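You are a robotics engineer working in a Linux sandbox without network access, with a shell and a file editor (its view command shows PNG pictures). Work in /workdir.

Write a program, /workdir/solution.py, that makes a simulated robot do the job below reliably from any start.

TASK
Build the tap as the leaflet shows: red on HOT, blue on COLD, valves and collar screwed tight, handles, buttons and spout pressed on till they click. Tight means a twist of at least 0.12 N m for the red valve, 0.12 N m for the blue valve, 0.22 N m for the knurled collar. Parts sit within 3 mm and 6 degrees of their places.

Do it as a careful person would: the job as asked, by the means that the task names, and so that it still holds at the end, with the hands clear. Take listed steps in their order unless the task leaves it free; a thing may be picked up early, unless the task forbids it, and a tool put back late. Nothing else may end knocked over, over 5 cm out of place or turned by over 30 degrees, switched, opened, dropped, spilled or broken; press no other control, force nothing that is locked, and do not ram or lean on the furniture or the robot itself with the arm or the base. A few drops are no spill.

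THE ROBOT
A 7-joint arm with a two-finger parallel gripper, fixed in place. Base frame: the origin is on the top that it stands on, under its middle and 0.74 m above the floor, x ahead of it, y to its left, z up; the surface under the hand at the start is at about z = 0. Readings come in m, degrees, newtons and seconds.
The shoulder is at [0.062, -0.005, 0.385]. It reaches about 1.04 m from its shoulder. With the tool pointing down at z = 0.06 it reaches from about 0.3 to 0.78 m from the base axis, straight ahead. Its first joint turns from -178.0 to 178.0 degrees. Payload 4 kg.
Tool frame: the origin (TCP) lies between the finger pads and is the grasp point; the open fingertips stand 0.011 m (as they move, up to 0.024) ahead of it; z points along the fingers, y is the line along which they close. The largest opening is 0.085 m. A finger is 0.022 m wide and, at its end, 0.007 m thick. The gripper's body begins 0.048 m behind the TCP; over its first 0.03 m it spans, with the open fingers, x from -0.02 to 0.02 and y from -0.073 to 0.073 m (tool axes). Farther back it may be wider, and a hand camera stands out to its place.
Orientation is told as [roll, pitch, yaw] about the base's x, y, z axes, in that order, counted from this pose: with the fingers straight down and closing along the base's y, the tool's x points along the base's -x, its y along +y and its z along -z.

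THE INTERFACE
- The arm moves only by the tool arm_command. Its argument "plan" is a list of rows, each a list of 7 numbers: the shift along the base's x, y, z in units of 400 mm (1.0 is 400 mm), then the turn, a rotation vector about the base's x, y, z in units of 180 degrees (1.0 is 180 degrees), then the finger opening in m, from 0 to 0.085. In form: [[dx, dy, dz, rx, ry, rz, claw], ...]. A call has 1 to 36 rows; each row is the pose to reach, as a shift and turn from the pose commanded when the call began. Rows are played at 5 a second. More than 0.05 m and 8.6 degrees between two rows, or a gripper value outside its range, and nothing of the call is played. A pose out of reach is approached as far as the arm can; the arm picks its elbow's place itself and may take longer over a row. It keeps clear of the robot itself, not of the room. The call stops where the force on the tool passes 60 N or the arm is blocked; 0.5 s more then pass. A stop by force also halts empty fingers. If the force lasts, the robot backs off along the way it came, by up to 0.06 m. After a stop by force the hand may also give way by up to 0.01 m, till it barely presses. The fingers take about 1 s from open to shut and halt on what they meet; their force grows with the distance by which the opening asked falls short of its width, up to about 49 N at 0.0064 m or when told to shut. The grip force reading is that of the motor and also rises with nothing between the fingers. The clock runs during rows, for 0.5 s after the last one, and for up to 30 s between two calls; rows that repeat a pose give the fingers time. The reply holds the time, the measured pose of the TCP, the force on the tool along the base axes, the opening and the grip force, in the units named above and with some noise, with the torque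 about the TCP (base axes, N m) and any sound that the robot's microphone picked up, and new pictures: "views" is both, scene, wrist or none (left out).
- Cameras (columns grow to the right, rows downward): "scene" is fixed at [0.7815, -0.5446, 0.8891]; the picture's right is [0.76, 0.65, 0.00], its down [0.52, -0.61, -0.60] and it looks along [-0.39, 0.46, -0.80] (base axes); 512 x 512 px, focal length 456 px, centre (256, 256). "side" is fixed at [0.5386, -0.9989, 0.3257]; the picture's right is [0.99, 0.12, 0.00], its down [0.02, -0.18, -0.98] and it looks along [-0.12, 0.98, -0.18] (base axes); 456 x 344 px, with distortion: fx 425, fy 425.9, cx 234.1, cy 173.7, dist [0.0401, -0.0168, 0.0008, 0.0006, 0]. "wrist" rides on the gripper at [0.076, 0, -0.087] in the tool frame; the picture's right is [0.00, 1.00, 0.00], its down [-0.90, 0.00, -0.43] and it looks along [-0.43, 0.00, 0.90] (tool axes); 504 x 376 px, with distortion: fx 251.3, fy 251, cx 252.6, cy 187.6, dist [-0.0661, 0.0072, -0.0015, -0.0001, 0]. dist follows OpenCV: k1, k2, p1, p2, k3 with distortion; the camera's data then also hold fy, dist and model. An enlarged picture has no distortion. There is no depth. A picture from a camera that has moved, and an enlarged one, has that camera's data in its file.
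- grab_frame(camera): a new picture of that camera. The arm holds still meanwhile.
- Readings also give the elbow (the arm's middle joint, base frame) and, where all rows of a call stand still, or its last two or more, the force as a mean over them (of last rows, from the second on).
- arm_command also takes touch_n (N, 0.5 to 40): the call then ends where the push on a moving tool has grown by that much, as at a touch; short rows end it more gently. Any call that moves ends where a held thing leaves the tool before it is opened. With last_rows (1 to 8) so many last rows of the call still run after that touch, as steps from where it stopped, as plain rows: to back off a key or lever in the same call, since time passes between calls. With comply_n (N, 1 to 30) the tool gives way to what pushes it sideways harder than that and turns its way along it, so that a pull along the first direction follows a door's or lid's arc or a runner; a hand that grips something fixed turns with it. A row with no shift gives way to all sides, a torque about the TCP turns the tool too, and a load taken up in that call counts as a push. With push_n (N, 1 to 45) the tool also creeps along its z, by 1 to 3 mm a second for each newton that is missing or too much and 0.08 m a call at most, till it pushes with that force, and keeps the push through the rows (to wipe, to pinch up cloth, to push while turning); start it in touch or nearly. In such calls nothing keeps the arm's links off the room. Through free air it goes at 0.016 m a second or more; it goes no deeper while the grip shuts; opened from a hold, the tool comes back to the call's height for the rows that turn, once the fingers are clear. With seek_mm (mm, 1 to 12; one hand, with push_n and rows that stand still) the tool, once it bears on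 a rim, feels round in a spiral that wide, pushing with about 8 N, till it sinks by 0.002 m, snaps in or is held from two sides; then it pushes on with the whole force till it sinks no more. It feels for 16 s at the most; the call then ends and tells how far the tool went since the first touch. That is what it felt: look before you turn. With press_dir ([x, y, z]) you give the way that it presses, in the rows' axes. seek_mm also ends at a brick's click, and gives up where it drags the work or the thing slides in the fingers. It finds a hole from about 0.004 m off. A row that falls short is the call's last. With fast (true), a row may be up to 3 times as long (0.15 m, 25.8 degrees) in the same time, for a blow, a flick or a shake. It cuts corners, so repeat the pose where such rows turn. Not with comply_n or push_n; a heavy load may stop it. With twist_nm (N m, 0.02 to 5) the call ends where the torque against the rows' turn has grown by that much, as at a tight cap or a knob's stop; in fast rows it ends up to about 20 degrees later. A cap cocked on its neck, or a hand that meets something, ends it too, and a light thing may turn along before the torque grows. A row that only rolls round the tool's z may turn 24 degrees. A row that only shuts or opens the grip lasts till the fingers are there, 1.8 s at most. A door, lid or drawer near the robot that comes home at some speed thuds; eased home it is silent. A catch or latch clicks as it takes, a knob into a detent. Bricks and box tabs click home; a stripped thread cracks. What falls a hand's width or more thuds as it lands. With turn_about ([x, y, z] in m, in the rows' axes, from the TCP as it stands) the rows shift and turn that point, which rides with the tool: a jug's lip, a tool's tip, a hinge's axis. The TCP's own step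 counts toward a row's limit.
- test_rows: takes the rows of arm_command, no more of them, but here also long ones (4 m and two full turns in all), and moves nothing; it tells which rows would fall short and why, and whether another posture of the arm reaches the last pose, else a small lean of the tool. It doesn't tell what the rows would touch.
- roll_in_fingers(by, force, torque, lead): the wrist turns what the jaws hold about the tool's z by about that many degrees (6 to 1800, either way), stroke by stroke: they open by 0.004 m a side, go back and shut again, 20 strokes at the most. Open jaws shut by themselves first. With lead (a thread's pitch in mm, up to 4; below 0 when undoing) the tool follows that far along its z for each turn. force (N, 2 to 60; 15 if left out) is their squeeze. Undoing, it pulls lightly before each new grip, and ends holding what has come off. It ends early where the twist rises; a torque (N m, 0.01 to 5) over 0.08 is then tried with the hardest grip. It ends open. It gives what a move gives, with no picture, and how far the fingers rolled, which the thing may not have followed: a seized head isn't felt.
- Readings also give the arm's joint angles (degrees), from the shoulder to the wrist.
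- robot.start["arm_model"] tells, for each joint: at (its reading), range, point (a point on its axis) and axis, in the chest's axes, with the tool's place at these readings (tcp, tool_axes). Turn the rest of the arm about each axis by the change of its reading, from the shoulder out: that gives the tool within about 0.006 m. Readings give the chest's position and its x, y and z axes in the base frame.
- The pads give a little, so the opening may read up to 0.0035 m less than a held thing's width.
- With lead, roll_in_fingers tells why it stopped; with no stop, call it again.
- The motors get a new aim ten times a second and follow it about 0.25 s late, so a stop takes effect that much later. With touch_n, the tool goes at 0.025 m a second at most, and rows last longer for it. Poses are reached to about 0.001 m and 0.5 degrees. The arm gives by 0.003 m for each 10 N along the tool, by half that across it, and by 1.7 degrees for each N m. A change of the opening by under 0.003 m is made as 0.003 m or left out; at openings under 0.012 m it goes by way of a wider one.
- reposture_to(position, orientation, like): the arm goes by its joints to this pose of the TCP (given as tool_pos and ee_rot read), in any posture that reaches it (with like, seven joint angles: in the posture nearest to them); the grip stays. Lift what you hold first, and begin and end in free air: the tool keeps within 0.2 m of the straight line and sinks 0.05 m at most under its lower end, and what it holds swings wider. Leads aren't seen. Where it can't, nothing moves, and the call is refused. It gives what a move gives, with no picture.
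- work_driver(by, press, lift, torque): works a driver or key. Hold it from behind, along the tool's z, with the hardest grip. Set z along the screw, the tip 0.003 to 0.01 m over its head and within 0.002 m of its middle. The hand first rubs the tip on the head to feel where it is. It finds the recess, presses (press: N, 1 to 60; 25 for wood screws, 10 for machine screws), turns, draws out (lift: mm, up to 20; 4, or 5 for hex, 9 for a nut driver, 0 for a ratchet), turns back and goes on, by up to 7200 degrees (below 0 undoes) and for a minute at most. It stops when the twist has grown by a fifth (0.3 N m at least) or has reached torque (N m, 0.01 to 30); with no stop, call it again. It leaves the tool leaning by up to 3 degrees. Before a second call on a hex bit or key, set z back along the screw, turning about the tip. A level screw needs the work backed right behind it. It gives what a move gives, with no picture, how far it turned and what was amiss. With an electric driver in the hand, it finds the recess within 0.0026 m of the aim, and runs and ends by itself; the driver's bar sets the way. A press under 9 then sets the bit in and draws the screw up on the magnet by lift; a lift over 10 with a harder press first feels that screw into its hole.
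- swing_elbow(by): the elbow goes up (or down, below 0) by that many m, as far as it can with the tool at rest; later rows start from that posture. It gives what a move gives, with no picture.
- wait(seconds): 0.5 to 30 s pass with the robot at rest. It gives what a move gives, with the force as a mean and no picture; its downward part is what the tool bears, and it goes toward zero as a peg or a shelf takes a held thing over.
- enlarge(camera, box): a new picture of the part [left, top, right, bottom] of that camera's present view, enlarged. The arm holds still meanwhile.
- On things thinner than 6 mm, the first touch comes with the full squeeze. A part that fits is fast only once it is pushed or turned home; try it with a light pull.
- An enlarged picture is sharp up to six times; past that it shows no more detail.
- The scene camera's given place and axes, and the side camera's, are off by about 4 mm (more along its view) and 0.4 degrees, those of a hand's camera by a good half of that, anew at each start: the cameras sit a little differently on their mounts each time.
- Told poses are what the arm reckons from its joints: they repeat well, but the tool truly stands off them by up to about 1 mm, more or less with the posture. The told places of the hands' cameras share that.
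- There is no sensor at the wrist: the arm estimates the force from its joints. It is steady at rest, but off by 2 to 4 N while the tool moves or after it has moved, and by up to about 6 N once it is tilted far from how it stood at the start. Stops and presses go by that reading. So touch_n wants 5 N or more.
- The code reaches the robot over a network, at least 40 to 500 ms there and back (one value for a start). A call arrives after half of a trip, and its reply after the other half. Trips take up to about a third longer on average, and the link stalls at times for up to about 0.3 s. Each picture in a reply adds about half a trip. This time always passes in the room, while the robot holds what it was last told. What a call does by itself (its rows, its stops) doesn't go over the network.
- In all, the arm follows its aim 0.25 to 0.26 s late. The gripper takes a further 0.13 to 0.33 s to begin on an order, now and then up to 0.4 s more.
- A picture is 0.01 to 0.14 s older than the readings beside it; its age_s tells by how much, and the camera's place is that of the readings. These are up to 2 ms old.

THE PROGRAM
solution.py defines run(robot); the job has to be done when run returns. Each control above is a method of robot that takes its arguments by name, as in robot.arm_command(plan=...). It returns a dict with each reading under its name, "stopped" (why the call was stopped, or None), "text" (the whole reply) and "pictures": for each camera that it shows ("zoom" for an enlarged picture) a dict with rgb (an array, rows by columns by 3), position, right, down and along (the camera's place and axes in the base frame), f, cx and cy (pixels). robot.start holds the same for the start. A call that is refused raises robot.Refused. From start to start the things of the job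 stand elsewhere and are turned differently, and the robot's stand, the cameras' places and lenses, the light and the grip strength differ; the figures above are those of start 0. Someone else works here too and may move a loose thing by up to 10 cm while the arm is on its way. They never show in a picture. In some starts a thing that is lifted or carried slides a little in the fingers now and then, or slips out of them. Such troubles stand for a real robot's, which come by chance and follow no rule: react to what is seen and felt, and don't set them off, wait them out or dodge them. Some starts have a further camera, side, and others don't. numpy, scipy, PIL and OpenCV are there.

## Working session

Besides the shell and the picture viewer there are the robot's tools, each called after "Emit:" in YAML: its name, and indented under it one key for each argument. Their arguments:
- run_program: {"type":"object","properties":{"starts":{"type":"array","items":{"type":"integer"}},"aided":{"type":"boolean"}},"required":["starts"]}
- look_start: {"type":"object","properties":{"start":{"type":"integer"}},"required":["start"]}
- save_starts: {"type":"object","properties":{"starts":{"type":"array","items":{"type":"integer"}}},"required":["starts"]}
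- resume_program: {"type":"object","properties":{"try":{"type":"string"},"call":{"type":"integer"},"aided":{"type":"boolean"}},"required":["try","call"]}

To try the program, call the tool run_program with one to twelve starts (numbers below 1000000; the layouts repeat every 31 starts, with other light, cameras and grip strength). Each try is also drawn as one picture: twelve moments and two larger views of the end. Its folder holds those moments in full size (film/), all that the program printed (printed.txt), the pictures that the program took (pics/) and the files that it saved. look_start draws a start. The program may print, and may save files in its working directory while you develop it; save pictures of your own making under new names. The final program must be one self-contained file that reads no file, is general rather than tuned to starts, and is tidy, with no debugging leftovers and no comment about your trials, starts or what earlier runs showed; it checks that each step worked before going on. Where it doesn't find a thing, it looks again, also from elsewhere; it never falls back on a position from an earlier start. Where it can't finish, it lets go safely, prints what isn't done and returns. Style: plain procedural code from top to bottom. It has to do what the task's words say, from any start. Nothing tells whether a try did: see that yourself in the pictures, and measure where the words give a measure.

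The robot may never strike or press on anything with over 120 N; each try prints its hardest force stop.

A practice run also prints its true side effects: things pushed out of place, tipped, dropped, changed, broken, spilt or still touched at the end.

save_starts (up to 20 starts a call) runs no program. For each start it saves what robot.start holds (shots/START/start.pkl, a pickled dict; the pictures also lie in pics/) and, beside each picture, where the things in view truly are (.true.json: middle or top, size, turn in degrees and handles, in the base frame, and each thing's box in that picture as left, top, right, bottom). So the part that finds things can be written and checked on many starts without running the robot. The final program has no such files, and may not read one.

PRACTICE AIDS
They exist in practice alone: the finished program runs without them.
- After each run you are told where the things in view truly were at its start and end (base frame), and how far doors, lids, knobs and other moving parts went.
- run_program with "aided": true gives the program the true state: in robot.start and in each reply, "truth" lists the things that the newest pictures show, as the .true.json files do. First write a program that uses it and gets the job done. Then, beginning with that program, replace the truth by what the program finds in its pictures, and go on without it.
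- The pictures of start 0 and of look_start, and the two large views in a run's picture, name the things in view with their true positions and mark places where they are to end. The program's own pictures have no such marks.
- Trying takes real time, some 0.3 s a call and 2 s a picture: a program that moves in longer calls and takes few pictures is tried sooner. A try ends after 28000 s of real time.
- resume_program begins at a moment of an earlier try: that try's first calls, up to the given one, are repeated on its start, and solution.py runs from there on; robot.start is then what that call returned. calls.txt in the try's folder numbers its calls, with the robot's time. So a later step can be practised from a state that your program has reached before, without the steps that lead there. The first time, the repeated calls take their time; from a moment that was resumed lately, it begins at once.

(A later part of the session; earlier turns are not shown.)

```bash
cd /workdir && ls -la . src dev && wc -l src/*.py && cat src/a_geo.py src/c_things.py
```

```text
.:
total 88
drwxr-xr-x  9 agent agent  4096 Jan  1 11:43 .
drwxr-xr-x 22 root  root   4096 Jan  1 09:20 ..
drwxr-xr-x  2 agent agent  4096 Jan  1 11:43 __pycache__
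drwxr-xr-x  2 agent agent  4096 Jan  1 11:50 dev
drwxr-xr-x  2 agent agent  4096 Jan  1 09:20 pics
drwxr-xr-x 19 agent agent  4096 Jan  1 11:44 runs
drwxr-xr-x 18 agent agent  4096 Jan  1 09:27 shots
-rw-r--r--  1 agent agent 51880 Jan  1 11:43 solution.py
drwxr-xr-x  2 agent agent  4096 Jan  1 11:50 src
drwxr-xr-x  3 agent agent  4096 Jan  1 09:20 start0

dev:
total 188
drwxr-xr-x 2 agent agent 4096 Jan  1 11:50 .
drwxr-xr-x 9 agent agent 4096 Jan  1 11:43 ..
-rw-r--r-- 1 agent agent 2494 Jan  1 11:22 L.py
-rw-r--r-- 1 agent agent 2788 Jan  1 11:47 L2.py
-rw-r--r-- 1 agent agent  767 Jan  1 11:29 b1.py
-rw-r--r-- 1 agent agent 1656 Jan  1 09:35 ba0.py
-rw-r--r-- 1 agent agent 2211 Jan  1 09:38 ba1.py
-rw-r--r-- 1 agent agent 3577 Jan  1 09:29 base.py
-rw-r--r-- 1 agent agent  929 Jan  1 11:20 c1.py
-rw-r--r-- 1 agent agent  472 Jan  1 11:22 c2.py
-rw-r--r-- 1 agent agent 1293 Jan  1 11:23 c3.py
-rw-r--r-- 1 agent agent 2277 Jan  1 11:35 c4.py
-rw-r--r-- 1 agent agent  176 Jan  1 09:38 cal0.npy
-rw-r--r-- 1 agent agent  842 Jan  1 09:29 e1.py
-rw-r--r-- 1 agent agent 1219 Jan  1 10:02 e10.py
-rw-r--r-- 1 agent agent 2037 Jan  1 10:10 e11.py
-rw-r--r-- 1 agent agent 1698 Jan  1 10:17 e12.py
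-rw-r--r-- 1 agent agent 1320 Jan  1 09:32 e2.py
-rw-r--r-- 1 agent agent 1177 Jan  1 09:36 e3.py
-rw-r--r-- 1 agent agent 1276 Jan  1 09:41 e4.py
-rw-r--r-- 1 agent agent  475 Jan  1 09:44 e5.py
-rw-r--r-- 1 agent agent 1955 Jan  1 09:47 e6.py
-rw-r--r-- 1 agent agent 1065 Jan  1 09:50 e7.py
-rw-r--r-- 1 agent agent  748 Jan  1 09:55 e8.py
-rw-r--r-- 1 agent agent  768 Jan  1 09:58 e9.py
-rw-r--r-- 1 agent agent 2763 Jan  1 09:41 edg.py
-rw-r--r-- 1 agent agent 1053 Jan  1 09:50 ex.py
-rw-r--r-- 1 agent agent 1022 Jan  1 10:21 f1.py
-rw-r--r-- 1 agent agent 2922 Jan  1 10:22 f2.py
-rw-r--r-- 1 agent agent 1344 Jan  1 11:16 f3.py
-rw-r--r-- 1 agent agent 1936 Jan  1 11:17 f4.py
-rw-r--r-- 1 agent agent  977 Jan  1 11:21 f5.py
-rw-r--r-- 1 agent agent 1148 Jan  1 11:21 f6.py
-rw-r--r-- 1 agent agent 5244 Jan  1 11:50 hooks.py
-rw-r--r-- 1 agent agent 1374 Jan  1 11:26 k1.py
-rwxr-xr-x 1 agent agent  125 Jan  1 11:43 mk.sh
-rw-r--r-- 1 agent agent  623 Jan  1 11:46 mon.py
-rw-r--r-- 1 agent agent  952 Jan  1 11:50 p1.py
-rw-r--r-- 1 agent agent  405 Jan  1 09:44 pr.py
-rw-r--r-- 1 agent agent 1993 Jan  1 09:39 prof.py
-rw-r--r-- 1 agent agent  261 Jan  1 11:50 r_all.py
-rw-r--r-- 1 agent agent   80 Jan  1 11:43 r_know.py
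-rw-r--r-- 1 agent agent 3929 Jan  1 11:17 shp.py
-rw-r--r-- 1 agent agent  535 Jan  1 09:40 tr.py
-rw-r--r-- 1 agent agent  863 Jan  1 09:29 ut.py
-rw-r--r-- 1 agent agent  222 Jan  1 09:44 zz.py

src:
total 92
drwxr-xr-x 2 agent agent  4096 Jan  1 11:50 .
drwxr-xr-x 9 agent agent  4096 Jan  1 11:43 ..
-rw-r--r-- 1 agent agent  8631 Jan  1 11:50 a_geo.py
-rw-r--r-- 1 agent agent 14504 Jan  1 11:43 b_see.py
-rw-r--r-- 1 agent agent  4666 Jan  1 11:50 c_things.py
-rw-r--r-- 1 agent agent 11605 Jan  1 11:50 d_arm.py
-rw-r--r-- 1 agent agent  9261 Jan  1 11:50 e_look.py
-rw-r--r-- 1 agent agent  6058 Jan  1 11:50 f_plan.py
-rw-r--r-- 1 agent agent 11222 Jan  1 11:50 g_job.py
-rw-r--r-- 1 agent agent   416 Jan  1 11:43 h_run.py
  215 src/a_geo.py
  271 src/b_see.py
   80 src/c_things.py
  254 src/d_arm.py
  191 src/e_look.py
  125 src/f_plan.py
  262 src/g_job.py
    9 src/h_run.py
 1407 total
"""Assemble the kitchen tap as its leaflet shows.

Shapes are given in mm; everything else is in m and degrees. A pose is a 4 x 4 matrix.
The tap's frame has its origin on the table under the middle column, x towards COLD and
y away from the labels. A part's frame has z along its axis, from the end that goes in first.
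"""
import itertools
import math
from types import SimpleNamespace

import cv2
import numpy as np
from scipy.spatial.transform import Rotation

MM = 0.001
X, Y, Z = np.eye(3)


# ---------------------------------------------------------------- poses

def shift(*vector):
    pose = np.eye(4)
    pose[:3, 3] = np.ravel(vector)
    return pose


def turn(axis, degrees):
    pose = np.eye(4)
    pose[:3, :3] = cv2.Rodrigues(np.asarray(axis, float) * math.radians(degrees))[0]
    return pose


def inverse(pose):
    return np.linalg.inv(pose)


def carry(pose, points):
    return np.asarray(points) @ pose[:3, :3].T + pose[:3, 3]


def norm(vectors):
    return np.linalg.norm(vectors, axis=-1)


def unit(vectors):
    return vectors / (norm(vectors)[..., None] + 1e-15)


def angle_between(a, b):
    return math.degrees(math.acos(np.clip(unit(a) @ unit(b), -1, 1)))


def turn_between(start, end):
    """Rotation vector, in degrees about the base axes, from one pose to another."""
    return Rotation.from_matrix(end[:3, :3] @ start[:3, :3].T).as_rotvec(degrees=True)


def heading(vector):
    return math.degrees(math.atan2(vector[1], vector[0]))


def wrapped(degrees, period=360):
    return (degrees + period / 2) % period - period / 2


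def ramp(values, low, high):
    return np.clip((values - low) / (high - low), 0, 1)


# ---------------------------------------------------------------- shapes

BRASS, RED, BLUE, WHITE, WOOD, PAPER, BACKGROUND, PLAIN = range(8)


def skin(rings, paints):
    """Mesh of quadrilaterals over a stack of closed rings, with one paint for each band."""
    a = np.asarray(rings) * MM
    b = np.roll(a, -1, axis=1)
    faces = np.stack([a[:-1], b[:-1], b[1:], a[1:]], axis=2)
    normals = unit(np.cross(b[1:] - a[:-1], a[1:] - b[:-1]))
    paint = np.repeat(np.array(paints)[:, None], a.shape[1], axis=1)
    edges = np.concatenate([np.stack([a[1:-1], b[1:-1]], 2), np.stack([a[:-1], a[1:]], 2)])
    sides = np.concatenate([np.stack([normals[:-1], normals[1:]], 2),
                            np.stack([normals, np.roll(normals, 1, axis=1)], 2)])
    sharp = (sides[:, :, 0] * sides[:, :, 1]).sum(-1) < 0.82
    sharp[:len(a) - 2] |= paint[:-1] != paint[1:]
    return {'faces': faces.reshape(-1, 4, 3), 'normals': normals.reshape(-1, 3), 'paint': paint.ravel(),
            'edges': edges.reshape(-1, 2, 3), 'sides': sides.reshape(-1, 2, 3), 'sharp': sharp.ravel()}


def circle(facets):
    angles = np.linspace(0, 2 * math.pi, facets, endpoint=False)
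    return np.c_[np.cos(angles), np.sin(angles), 0 * angles]


def turned(profile, facets):
    """Solid of revolution; a profile point is (radius, height, paint from there on)."""
    return skin([circle(facets) * r + Z * z for r, z, _ in profile], [p[2] for p in profile[:-1]])


def block(x, y, z, paint):
    corners = np.array([[x[0], y[0], 0], [x[1], y[0], 0], [x[1], y[1], 0], [x[0], y[1], 0]], float)
    middle = corners * 0 + corners.mean(0)
    return skin([middle + Z * z[0], corners + Z * z[0], corners + Z * z[1], middle + Z * z[1]], [paint] * 3)


def placed(mesh, pose):
    return dict(mesh, faces=carry(pose, mesh['faces']), edges=carry(pose, mesh['edges']),
                normals=mesh['normals'] @ pose[:3, :3].T, sides=mesh['sides'] @ pose[:3, :3].T)


def joined(*meshes):
    return {key: np.concatenate([mesh[key] for mesh in meshes]) for key in meshes[0]}


def surface_points(mesh, spacing):
    points = []
    for a, b, c, d in mesh['faces']:
        s = np.linspace(0, 1, 2 + int(max(norm(b - a), norm(c - d)) / spacing))[:, None, None]
        t = np.linspace(0, 1, 2 + int(max(norm(d - a), norm(c - b)) / spacing))[None, :, None]
        points.append(((a + (b - a) * s) * (1 - t) + (d + (c - d) * s) * t).reshape(-1, 3))
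    points = np.concatenate(points)
    return points[np.unique(np.round(points / (0.7 * spacing)), axis=0, return_index=True)[1]]


def painted(paint, *points):
    return [(r, z, paint) for r, z in points]


def valve_mesh(colour, facets, corner=30):
    """The cameras see the hexagon's corners 30 degrees from where the fingers and the table meet them."""
    barrel = painted(colour, (0, 0), (8, 0), (9.4, 1.5)) + painted(BRASS, (9.4, 6), (9.4, 20))
    hexagon = painted(BRASS, (0, 20), (13.85, 20), (13.85, 30), (0, 30))
    stem = painted(colour, (9.4, 30), (9.4, 32.5)) + painted(BRASS, (3.9, 32.5), (3.9, 54.9), (2.6, 56), (0, 56))
    return joined(turned(barrel, facets), placed(turned(hexagon, 6), turn(Z, corner)), turned(stem, facets))


def shroud_mesh(_, facets):
    outside = painted(BRASS, (4.9, 16), (15, 16), (15, 0), (18.5, 0), (18.5, 13.8), (17.5, 14.5), (17.5, 19.2),
                      (17.1, 20))
    return turned(outside + painted(PLAIN, (4.9, 20), (4.9, 16)), facets)


def handle_mesh(colour, facets):
    hub = (painted(PLAIN, (0, 12), (4.3, 12)) + painted(colour, (4.3, 0), (11, 0))
           + painted(BRASS, (11, 5.6), (11, 21.1), (10.55, 22), (6.9, 22), (6.3, 20.5), (6.3, 15), (0, 15)))
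    arm = painted(BRASS, (4.15, 10.3)) + painted(colour, (4.15, 19.1), (5.85, 22.25), (5.85, 26), (2.85, 29), (0, 29))
    arms = [placed(turned(arm, facets // 2), turn(Z, yaw) @ shift(0, 0, 14 * MM) @ turn(Y, 90))
            for yaw in range(0, 360, 90)]
    return joined(turned(hub, facets), *arms)


def button_mesh(colour, facets):
    peg = painted(PLAIN, (0, 0), (4.8, 0), (5.7, 1))
    return turned(peg + painted(colour, (5.7, 5.4), (9.46, 5.4), (9.46, 13.4), (7, 16), (0, 16)), facets)


def liner_mesh(_, facets):
    outside = painted(WHITE, (10.8, 0), (12.9, 0), (12.9, 22.6), (16, 22.6), (16, 31.2), (12.1, 31.2))
    return turned(outside + painted(PLAIN, (10.8, 30.15), (10.8, 0)), facets)


def collar_mesh(_, facets):
    outside = painted(BRASS, (11, 21), (17.5, 21), (17.5, 0), (21.4, 0), (21.4, 23.6), (20.8, 24.2), (12.2, 24.2))
    return turned(outside + painted(PLAIN, (11, 22.9), (11, 21)), facets)


def spout_line(length):
    """Pose on the spout's centre line, so many mm from its foot; the nozzle is towards -y."""
    bent = np.clip(length - 95.5, 0, 50 * math.pi)
    return (shift(0, -50 * MM, min(length, 95.5) * MM) @ turn(X, math.degrees(bent / 50))
            @ shift(0, 50 * MM, max(length - 95.5 - bent, 0) * MM))


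def spout_mesh(_, facets):
    leg = [(10.4, s) for s in range(2, 90, 12)]
    bend = [(10.4, s) for s in np.linspace(95.5, 95.5 + 50 * math.pi, facets)]
    profile = [(0, 0), (9, 0)] + leg + bend + [(10.4, 260.5), (12, 260.5), (12, 273.5), (0, 273.5)]
    rings = [carry(spout_line(s), circle(facets) * r * MM) / MM for r, s in profile]
    return skin(rings, [BRASS] * (len(rings) - 1))


def column_mesh(x, facets):
    side = [(26, 20), (26, 24), (18.45, 29), (18.45, 68.8), (18, 70), (11.25, 70), (10.05, 68.7), (10.05, 50)]
    middle = [(20, 20), (20, 69.3), (19.4, 70), (17.1, 70), (17.1, 80.8), (16.3, 82), (14.2, 82), (13, 81), (13, 50)]
    return placed(turned(painted(BRASS, (0, 20), *(side if x else middle), (0, 50)), facets), shift(x * MM, 0, 0))


def body_mesh(facets):
    pipes = [placed(turned(painted(BRASS, (9, 18), (9, 73)), facets), shift(0, 0, 35 * MM) @ turn(Y, side))
             for side in (-90, 90)]
    return joined(*pipes, *[column_mesh(x, facets) for x in (-90, 0, 90)])


def labels_mesh():
    labels = [(block(x, (-45, -31), (20, 20.2), colour), block(x, (-50.2, -50), (5, 15), colour))
              for x, colour in (((-112, -68), RED), ((68, 112), BLUE))]
    return joined(*itertools.chain(*labels))


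def wood_mesh(length, width, height):
    """A wooden block with the two tabs that bolt it to the table."""
    tabs = [block(sorted([side * length / 2, side * (length / 2 + 21)]), (-11, 11), (0, 4), PLAIN) for side in (-1, 1)]
    return joined(block((-length / 2, length / 2), (-width / 2, width / 2), (0, height), WOOD), *tabs)


def leaflet_mesh():
    """A leaning sheet, ruled into panels, on a flat foot."""
    panels = [block((x, x + 81), (-0.5, 0), z, PAPER) for x in np.arange(-202.5, 200, 81) for z in ((9, 141), (141, 273))]
    sheet = joined(block((-210, 210), (0, 2), (0, 304), PAPER), *panels)
    return joined(placed(sheet, shift(0, -96 * MM, 0) @ turn(X, -30)), block((-210, 210), (-90, 96), (0, 2), PLAIN))


def middle_of(mesh):
    return (mesh['faces'].min((0, 1)) + mesh['faces'].max((0, 1))) / 2


# ---------------------------------------------------------------- things

ROUND = range(0, 360, 15)


def resting(mesh, tilt, yaw):
    """Pose of a mesh that is tipped by that much and rests with its middle over the origin."""
    pose = turn(Z, yaw) @ tilt @ shift(-middle_of(mesh))
    return shift(0, 0, -carry(pose, mesh['faces'])[..., 2].min()) @ pose


def new_thing(name, mesh, rough, paint, step, reach, rests):
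    """step and reach tell how finely and how far round a patch of its paint a thing is looked for."""
    return SimpleNamespace(name=name, kind=name, mesh=mesh, rough=rough, paint=paint, step=step * MM, reach=reach * MM,
                           rests=rests, tumbles=[], points=surface_points(rough, min(step, 6) * MM), pose=None,
                           size=norm(np.ptp(mesh['faces'], axis=(0, 1))), last_seen=None, done=False)


def new_fixtures():
    board, rack, holder = wood_mesh(280, 100, 20), wood_mesh(120, 40, 16), wood_mesh(50, 50, 32)
    sheet, half_round = leaflet_mesh(), [turn(Z, yaw) for yaw in range(0, 180, 12)]
    return (new_thing('tap', joined(body_mesh(32), board), joined(body_mesh(10), board), BRASS, 7, 70, half_round),
            new_thing('leaflet', sheet, sheet, PAPER, 8, 110, [turn(Z, yaw) for yaw in range(-32, 33, 4)]),
            new_thing('rack', rack, rack, WOOD, 5, 50, half_round),
            new_thing('holder', holder, holder, WOOD, 4, 30, half_round))


def waist(centre, width, depth, turns, across=X, cost=0):
    """Places to grip, repeated round a part's axis; depth is how far the pads reach below the centre."""
    return [SimpleNamespace(centre=carry(turn(Z, degrees), centre) * MM, across=carry(turn(Z, degrees), across),
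                            width=width * MM, depth=depth * MM, cost=cost) for degrees in turns]


def new_part(kind, paint, x):
    """landing is the height at which a part comes to rest on the tap, home that at which it is fast."""
    make, step, reach, period, tilts, landing, home = {
        'valve': (valve_mesh, 3, 33, 60, [(X, 90), (X, 0)], 55, 50),
        'shroud': (shroud_mesh, 2.5, 20, 15, [(X, 0), (X, 90), (X, 180)], 70, 70),
        'handle': (handle_mesh, 3, 33, 90, [(X, 0), (X, 180), (X, 27), (X, 153)], 94.8, 93),
        'button': (button_mesh, 2, 12, 15, [(X, 0), (X, 90), (X, 50), (X, 180)], 112, 110),
        'liner': (liner_mesh, 2.5, 20, 15, [(X, 0), (X, 82), (X, 180)], 79, 60),
        'collar': (collar_mesh, 2.5, 25, 15, [(X, 0), (X, 90), (X, 180)], 75.2, 70.5),
        'spout': (spout_mesh, 5, 90, 360, [(X, 3), (Y, 90), (Y, -90)], 54.5, 52.5)}[kind]
    mesh = make(paint, 32)
    solid = valve_mesh(paint, 32, 0) if kind == 'valve' else mesh
    rests = [[resting(solid, turn(axis, tilt), yaw) for yaw in range(0, 360 if tilt % 180 else period, 15)]
             for axis, tilt in tilts]
    if kind == 'spout':
        rests[0] = [shift(0, 0, 4 * MM) @ rest for rest in rests[0]]
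    name = {RED: 'red ', BLUE: 'blue '}.get(paint, '') + kind + {-90: ' on HOT', 0: '', 90: ' on COLD'}[x]
    part = new_thing(name, mesh, make(paint, 12), paint, step, reach, rests[0])
    part.kind, part.solid, part.tumbles = kind, solid, sum(rests[1:], [])
    part.x, part.landing, part.home = x * MM, landing * MM, home * MM
    part.spins = {'handle': (0, 90, 180, 270), 'button': (0, 180) if paint == RED else (0,), 'spout': (0,)}.get(kind, ROUND)
    part.waists = {
        'valve': (waist((0, 0, 25), 27.7, 10, range(0, 360, 60)) + waist((0, 0, 25), 24, 6, range(30, 360, 60))
                  + waist((0, 0, 28), 56, 8, [0], Z) + waist((0, 0, 28), 56, 8, [0], -Z)),
        'shroud': waist((0, 0, 10), 37, 7, ROUND),
        'handle': (waist((0, 0, 14), 58, 9, range(0, 360, 90)) + waist((0, 24, 14), 11.7, 8, range(0, 360, 90))
                   + waist((0, 24, 14), 11.7, 8, range(0, 360, 90), -X)),
        'button': waist((0, 0, 10), 19, 4.5, ROUND),
        'liner': waist((0, 0, 27), 32, 4.5, ROUND),
        'collar': waist((0, 0, 17), 42.8, 7.5, ROUND),
        'spout': (waist((0, -3, 108), 21, 15, [0]) + waist((0, -3, 108), 21, 15, [0], -X, 3)
                  + waist((0, 0, 75), 21, 8, ROUND, X, 3))}[kind]
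    return part


def new_parts():
    """The parts in the order of the leaflet."""
    return [new_part(*part) for part in (
        ('valve', RED, -90), ('valve', BLUE, 90), ('shroud', BRASS, -90), ('shroud', BRASS, 90),
        ('handle', RED, -90), ('handle', BLUE, 90), ('button', RED, -90), ('button', BLUE, 90),
        ('liner', WHITE, 0), ('collar', BRASS, 0), ('spout', BRASS, 0))]


def centre_of(thing, pose=None):
    return carry(thing.pose if pose is None else pose, middle_of(thing.mesh))
```

```bash
cd /workdir && cat src/d_arm.py src/f_plan.py
```

```text
# ---------------------------------------------------------------- the arm

class Mishap(Exception):
    """A step did not go as it should."""


now = SimpleNamespace()

SHOULDER = np.array([0.06, 0, 0.3847])
UPPER_ARM, FOREARM, HAND = 0.4207, 0.3144, 0.3093
JOINT_LOW, JOINT_HIGH = np.array([(-165, 165), (-120, 120), (-1, 1), (12, 140), (-165, 165), (-110, 110), (-160, 160)]).T
LEVERS = np.radians([0.9, 0.9, 0.6, 0.65, 0.35, 0.35, 0.13])
CORNERS = np.array(list(itertools.product((0, 1), repeat=3)))[:, None]
STAND = surface_points(joined(block((-105, 125), (-130, 227), (0, 102), PLAIN), block((5, 115), (-55, 55), (100, 450), PLAIN),
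                              block((-90, -20), (140, 210), (100, 900), PLAIN)), 12 * MM)


def tool_pose(joints):
    a, b, c, d, e, f, g = joints
    upper = shift(SHOULDER) @ turn(Z, a) @ shift(0, -0.0117, 0) @ turn(Y, b) @ turn(Z, -c)
    fore = upper @ shift(0, 0.0127, UPPER_ARM) @ turn(Y, d) @ turn(Z, -e)
    return fore @ shift(0, 0, FOREARM) @ turn(Y, f) @ turn(Z, 180 - g) @ shift(0, 0, HAND)


def postures(tool):
    """The sets of joint angles that reach a pose with the elbow straight up and with room to spare."""
    wrist = tool[:3, 3] - HAND * tool[:3, 2] - SHOULDER
    bend = math.acos(np.clip((wrist @ wrist - UPPER_ARM ** 2 - FOREARM ** 2) / (2 * UPPER_ARM * FOREARM), -1, 1))
    lean = (math.atan2(math.hypot(*wrist[:2]), wrist[2])
            - math.atan2(FOREARM * math.sin(bend), UPPER_ARM + FOREARM * math.cos(bend)))
    a, b, d = heading(wrist), math.degrees(lean), math.degrees(bend)
    rest = (turn(Z, a) @ turn(Y, b + d))[:3, :3].T @ tool[:3, :3]
    e, f, g = -heading(rest[:, 2]), math.degrees(math.acos(np.clip(rest[2, 2], -1, 1))), heading(rest[2])
    both = wrapped(np.array([[a, b, 0, d, e, f, g], [a, b, 0, d, e + 180, -f, g + 180]]))
    return list(both[((both > JOINT_LOW) & (both < JOINT_HIGH)).all(1)])


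def joint_span(start, end):
    return np.abs(end - start).max()


def fingertip(opening):
    """How far the fingertips stand ahead of the grasp point."""
    return math.sqrt(0.0575 ** 2 - (opening / 2 - 0.0066) ** 2) - 0.0338


def arm_boxes(joints, opening, load=None):
    """Low and high corners of boxes in the tool's frame: fingers, gripper, camera, wrist, forearm and load."""
    w, t = opening / 2 / MM, fingertip(opening) / MM
    finger = [((-11, w, t - 38), (11, w + 7, t)), ((-11, w + 7, t - 38), (11, w + 14, t - 6)),
              ((-17, w, t - 60), (17, w + 34, t - 37))]
    other = [((low[0], -high[1], low[2]), (high[0], -low[1], high[2])) for low, high in finger]
    body = [((-22, -64 - w / 4, -98), (22, 64 + w / 4, t - 59)), ((-60, -48, -170), (42, 48, -78)),
            ((35, -20, -126), (105, 20, -76)), ((30, -52, -170), (80, 52, -134)), ((-52, -52, -365), (52, 52, -170))]
    forearm = (turn(Y, joints[5]) @ turn(Z, 180 - joints[6]))[2, :3]
    links = [(centre - 55, centre + 55) for centre in (-Z * HAND / MM - forearm * along for along in (100, 200))]
    boxes = np.array(finger + other + body + links) * MM
    return boxes if load is None else np.concatenate([boxes, [[load.min(0), load.max(0)]]])


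def present_boxes(joints):
    return arm_boxes(joints, now.width, carry(now.hold, now.held.points) if now.held else None)


def known_things(*left_out):
    return [thing for thing in now.things
            if thing.pose is not None and thing is not now.held and all(thing is not other for other in left_out)]


def obstacles(*left_out):
    return np.concatenate([STAND] + [carry(thing.pose, thing.points) for thing in known_things(*left_out)])


def clearance(tool, boxes, points, enough):
    """Distance from boxes that ride on the tool to the nearest point, up to enough."""
    local = tool[:3, :3].T @ (points - tool[:3, 3]).T
    for group in (boxes[:6], boxes[6:11], boxes[11:]):
        low, high = group[:, 0, :, None], group[:, 1, :, None]
        near = local[:, ((local > low.min(0) - enough) & (local < high.max(0) + enough)).all(0)]
        outside = np.maximum(np.maximum(low - near, near - high), 0)
        enough = min(enough, math.sqrt((outside ** 2).sum(1).min(initial=1)))
    return enough


def headroom(tool, boxes):
    """Height of the boxes over the table; nothing, where they leave the space round the tap."""
    corners = carry(tool, boxes[:, 0] + CORNERS * (boxes[:, 1] - boxes[:, 0]))
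    if now.tap.pose is not None and (carry(inverse(now.tap.pose), corners[:, :-3])[..., :2] > (0.68, 0.46)).any():
        return 0
    return corners[..., 2].min()


def take_readings(reply):
    now.tool = shift(reply['tool_pos'])
    now.tool[:3, :3] = Rotation.from_euler('xyz', reply['ee_rot'], degrees=True).as_matrix() * [-1, 1, -1]
    now.joints, now.force = np.array(reply['joint angles']), np.array(reply['force'])
    now.width, now.stop = min(reply['gripper_width'], 0.085), reply['stopped']
    now.clicked |= any(word in str(reply.get('heard')) for word in ('snap', 'click'))


def command(control, **arguments):
    try:
        reply = getattr(now.robot, control)(**arguments)
    except now.robot.Refused as refusal:
        raise Mishap(f'{control} was refused: {refusal}')
    take_readings(reply)
    return reply


def stand_still(rows=1, **options):
    command('arm_command', plan=[[0, 0, 0, 0, 0, 0, now.opening]] * rows, **options)


def set_fingers(opening):
    if abs(opening - now.opening) > MM:
        now.opening = float(min(opening, 0.085))
        stand_still()


def move(goal, step=0.04, **options):
    """Move the hand along a straight line. It may be stopped by a touch that is asked for, but by nothing else."""
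    slide, spin = goal[:3, 3] - now.tool[:3, 3], turn_between(now.tool, goal)
    count = min(36, 1 + int(max(norm(slide) / step, norm(spin) / 8)))
    shares = np.arange(1, count + 1)[:, None] / count
    command('arm_command', plan=np.c_[shares * slide / 0.4, shares * spin / 180, 0 * shares + now.opening].tolist(), **options)
    if now.stop and not options:
        raise Mishap(now.stop)


def lifted(pose, height):
    return shift(0, 0, height) @ pose


def miss(goal):
    """How far the fingers are from where they would be in that pose."""
    return norm(goal[:3, 3] - now.tool[:3, 3]) + 0.03 * math.radians(norm(turn_between(now.tool, goal)))


def settle(goal, within=0.6 * MM):
    for _ in range(4):
        if miss(goal) < within:
            return
        move(goal)
    if miss(goal) > 3 * MM:
        raise Mishap('the hand does not get to its place')


def line_is_clear(start, end, joints, points):
    """Whether the hand can go straight without coming much nearer to anything than it is at the start."""
    boxes, slide, spin = present_boxes(joints), end[:3, 3] - start[:3, 3], turn_between(start, end)
    needed = clearance(start, boxes, points, 12 * MM) - 2 * MM
    for share in np.linspace(0, 1, 2 + int(norm(slide) / 0.01 + norm(spin) / 3))[1:]:
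        tool = shift(start[:3, 3] + share * slide) @ turn(spin, share) @ shift(-start[:3, 3]) @ start
        if clearance(tool, boxes, points, 12 * MM) < needed or headroom(tool, boxes) <= 0:
            return False
    return True


def swing_is_clear(start, end, points):
    for joints in np.linspace(start, end, 2 + int(np.abs(end - start) @ LEVERS / 0.025)):
        tool, boxes = tool_pose(joints), present_boxes(joints)
        if headroom(tool, boxes) < 0.03 or clearance(tool, boxes, points, 0.02) < 0.02:
            return False
    return True


def ways_out(tool, joints, points):
    """Poses, with their joint angles, to which the hand can back straight off; the nearest first."""
    inwards = unit(SHOULDER - tool[:3, 3]) * (1, 1, 0)
    for distance in (0.04, 0.08, 0.14, 0.2):
        for way in (Z, -tool[:3, 2], unit(Z + inwards), unit(0.3 * Z - tool[:3, 2] * (1, 1, 0))):
            pose = shift(distance * way) @ tool
            nearest = min(postures(pose), key=lambda other: joint_span(joints, other), default=None)
            if nearest is not None and line_is_clear(tool, pose, joints, points):
                yield pose, nearest
                break


def swing(end):
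    """Go to these joint angles, all joints together."""
    for joints in np.linspace(now.joints, end, 2 + int(joint_span(now.joints[:6], end[:6]) / 60))[1:]:
        tool = tool_pose(joints)
        orientation = Rotation.from_matrix(tool[:3, :3] * [-1, 1, -1]).as_euler('xyz', degrees=True)
        command('reposture_to', position=tool[:3, 3].tolist(), orientation=orientation.tolist(), like=joints.tolist())
        if now.stop:
            raise Mishap(now.stop)


def travel(goal, joints):
    """Take the hand to a pose and posture by a way that is clear of everything known."""
    points = obstacles()
    if (miss(goal) < 0.1 and norm(turn_between(now.tool, goal)) < 20 and joint_span(now.joints, joints) < 70
            and line_is_clear(now.tool, goal, joints, points)):
        return move(goal)
    ends = [(goal, joints), *ways_out(goal, joints, points)]
    for attempt in range(6):
        for rise, (_, end) in itertools.product((0, 12, 25, 40)[:1 + attempt], ends[:3 + attempt]):
            bends = [(now.joints + end) / 2 - rise * np.eye(7)[1]] if rise else []
            if all(swing_is_clear(a, b, points) for a, b in zip([now.joints, *bends], [*bends, end])):
                for stage in (*bends, end):
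                    swing(stage)
                return settle(goal, 3 * MM)
        outs = list(itertools.islice(ways_out(now.tool, now.joints, points), 2))
        if outs:
            move(outs[min(attempt, len(outs) - 1)][0])
    raise Mishap('there is no clear way for the arm')


def cheapest(options, judge, slack=0.5):
    """Of (cost, option) pairs the best, as (cost, result); judge(option) gives a further cost and the result."""
    best, possible = (math.inf, None), 0
    for cost, option in sorted(options, key=lambda pair: pair[0]):
        if cost + slack >= best[0] or possible >= 16:
            break
        further, result = judge(option)
        possible += further < math.inf
        if cost + further < best[0]:
            best = (cost + further, result)
    return best


def awkwardness(tool, rise, start):
    """Cost of working with the hand between a pose and one so much higher, and the joint angles at the top."""
    best = (math.inf, None)
    for low, high in itertools.product(postures(tool), postures(lifted(tool, rise))):
        cost = (0.8 * (angle_between(tool[:3, 2], -Z) / 30) ** 2 + joint_span(start, high) / 120
                + (joint_span(low, high) / 40) ** 2 + 1 - ramp(min(abs(low[5]), abs(high[5])), 3, 18))
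        best = min(best, (cost, high), key=lambda pair: pair[0])
    return best


def go_to_any(poses, costs, rise=0):
    """Travel to the handiest of some poses, or so much above it. Returns the one chosen."""
    points = obstacles()

    def judge(option):
        top = lifted(option[0], rise)
        boxes = present_boxes(option[1])
        gap = min(clearance(top, boxes, points, 0.02), headroom(top, boxes))
        return (0.02 - gap) * 100 if gap > 5 * MM else math.inf, option

    rated = [(awkwardness(pose, rise, now.joints), pose) for pose in poses]
    choice = cheapest([(cost + more, (pose, joints)) for ((cost, joints), pose), more in zip(rated, costs)], judge)[1]
    if choice is None:
        raise Mishap('the place is out of reach')
    travel(lifted(choice[0], rise), choice[1])
    return choice[0]


def hand_pose(point, side, tilt=0):
    """The tool at a point, with its camera towards that side; tilt lifts the camera."""
    return shift(point) @ turn(Z, side) @ turn(Y, -tilt) @ turn(X, 180)


# ---------------------------------------------------------------- choosing grips

LIFT = 0.055


def grips(part, pose):
    """Ways to hold a part that rests in that pose: a cost, the tool's pose and the waist."""
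    for place in part.waists:
        across = pose[:3, :3] @ place.across
        if abs(across[2]) > 0.4:
            continue
        down = unit(across[2] * across - Z)
        level = shift(carry(pose, place.centre))
        level[:3, :3] = np.c_[np.cross(across, down), across, down]
        for tilt in (0, 15, -15, 30, -30, 45, -45, 60):
            sine, cosine = abs(math.sin(math.radians(tilt))), math.cos(math.radians(tilt))
            half = min(22 * MM, place.depth / (sine + 1e-9)) / 2
            on_pad = (np.sign(tilt) * (half - 11 * MM), 0, fingertip(place.width) - (place.depth - half * sine) / cosine)
            for cost, slide in ((0, (0, 0, 0)), (1, (4, 0, 0)), (1, (-4, 0, 0)), (1, (0, 0, -3))):
                yield place.cost + cost, level @ shift(np.array(slide) * MM) @ turn(Y, tilt) @ inverse(shift(on_pad)), place


def finger_room(tool, joints, width, rise, own, others):
    """Cost of coming down to a pose between things and shutting the fingers there, and the best opening."""
    shut = arm_boxes(joints, width)
    most = clearance(tool, shut, others, 8 * MM) if headroom(tool, shut) > MM else 0
    points, best = np.concatenate([own, others]), (MM, None)
    for spare in (16 * MM, 10 * MM, 6 * MM):
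        gap, boxes = min(most, spare / 2), arm_boxes(joints, width + spare)
        for height in (0, 0.012, 0.03, rise):
            if gap > best[0]:
                gap = clearance(lifted(tool, height), boxes, points, gap)
        if gap > best[0]:
            best = (gap, width + spare)
    return (5 * (1 - best[0] / (8 * MM)) ** 2, best[1]) if best[1] else (math.inf, None)


def stack_top(part):
    """Height of the column that a part goes on, with what is on it already."""
    below = [other for other in now.parts if other.done and other.x == part.x]
    return max([0.07 if part.x else 0.082] + [other.home + other.mesh['faces'][..., 2].max() for other in below])


def seats(part):
    """The poses in which a part may come to rest on the tap, and how far over them it hovers first."""
    poses = [now.tap.pose @ shift(part.x, 0, part.landing) @ turn(Z, spin) for spin in part.spins]
    return poses, stack_top(part) + 0.03 - part.landing


def choose_put(part, hold, width, targets, rise, start, others):
    """The best of some poses to put a part in that is held in this way, and its cost."""
    def judge(option):
        target, tool, joints = option
        cost, opening = finger_room(tool, joints, width, rise, carry(target, part.points), others)
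        return cost, SimpleNamespace(target=target, joints=joints, opening=opening, rise=rise)

    options = []
    for target in targets:
        tool = target @ inverse(hold)
        cost, joints = awkwardness(tool, rise, start) if tool[2, 2] < -0.4 else (math.inf, None)
        options.append((cost, (target, tool, joints)))
    return cheapest(options, judge, 1)


def choose_grip(part, pose, targets_for, others):
    """The best grip on a part in that pose that also lets it be put in one of the poses from targets_for."""
    def judge(option):
        tool, place, joints = option
        cost, opening = finger_room(tool, joints, place.width, LIFT, own, others)
        hold = inverse(tool) @ pose
        if opening:
            cost += choose_put(part, hold, place.width, *targets_for(tool, place), joints, others)[0]
        return cost, SimpleNamespace(hold=hold, width=place.width, joints=joints, opening=opening)

    own, options = carry(pose, part.points), []
    for extra, tool, place in grips(part, pose):
        cost, joints = awkwardness(tool, LIFT, now.joints)
        options.append((cost + extra, (tool, place, joints)))
    return cheapest(options, judge, 1.5)[1]


def grip_for_seat(part, pose, others):
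    on_tap, rise = seats(part)
    return choose_grip(part, pose, lambda _, place: (on_tap if norm(place.centre[:2]) < 5 * MM else [], rise), others)


def free_spot(part, others):
    """A place on the table with room all round, in easy reach."""
    spots = carry(now.tap.pose, list(itertools.product(np.arange(-0.5, 0.55, 0.05), np.arange(-0.3, 0.2, 0.05), [0])))
    room = np.array([norm(others[::3, :2] - spot[:2]).min() for spot in spots])
    awkward = abs(norm((spots - SHOULDER)[:, :2]) - 0.52) * 4 + norm(spots - centre_of(part)) / 2
    return spots[np.argmin(awkward - 25 * np.minimum(room, 0.11))] * (1, 1, 0)


def table_poses(part, spot, across):
    """Poses at a spot in which to put a part down, turned about the fingers' line as near to upright as can be."""
    tilt = angle_between(part.pose[:3, 2], Z)
    wanted = tilt if part.kind in ('valve', 'spout') else 0 if tilt < 105 else tilt - 103
    attitude = shift(-part.pose[:3, 3]) @ part.pose
    attitude = min((turn(across, way * (tilt - wanted)) @ attitude for way in (1, -1)),
                   key=lambda pose: abs(angle_between(pose[:3, 2], Z) - wanted))
    first = resting(part.solid, attitude, 0)
    return [shift(spot) @ turn(Z, yaw) @ first for yaw in ROUND]


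def plan_pick(part):
    """A grip that takes a part to the tap, or else to a free spot where it can be gripped better."""
    others = obstacles(part)
    grip = grip_for_seat(part, part.pose, others)
    if grip:
        part.detour = []
        return grip
    spot = free_spot(part, others)
    if part.kind in ('valve', 'spout'):
        usable = [pose for pose in table_poses(part, spot, X)[::2] if grip_for_seat(part, pose, others)]
        grip = choose_grip(part, part.pose, lambda *_: (usable, LIFT), others)
    else:
        grip = choose_grip(part, part.pose, lambda tool, _: (table_poses(part, spot, tool[:3, 1]), LIFT), others)
        usable = grip and table_poses(part, spot, (part.pose @ inverse(grip.hold))[:3, 1])
    if not grip:
        raise Mishap('there is no room to grip it')
    part.detour = usable
    return grip
```

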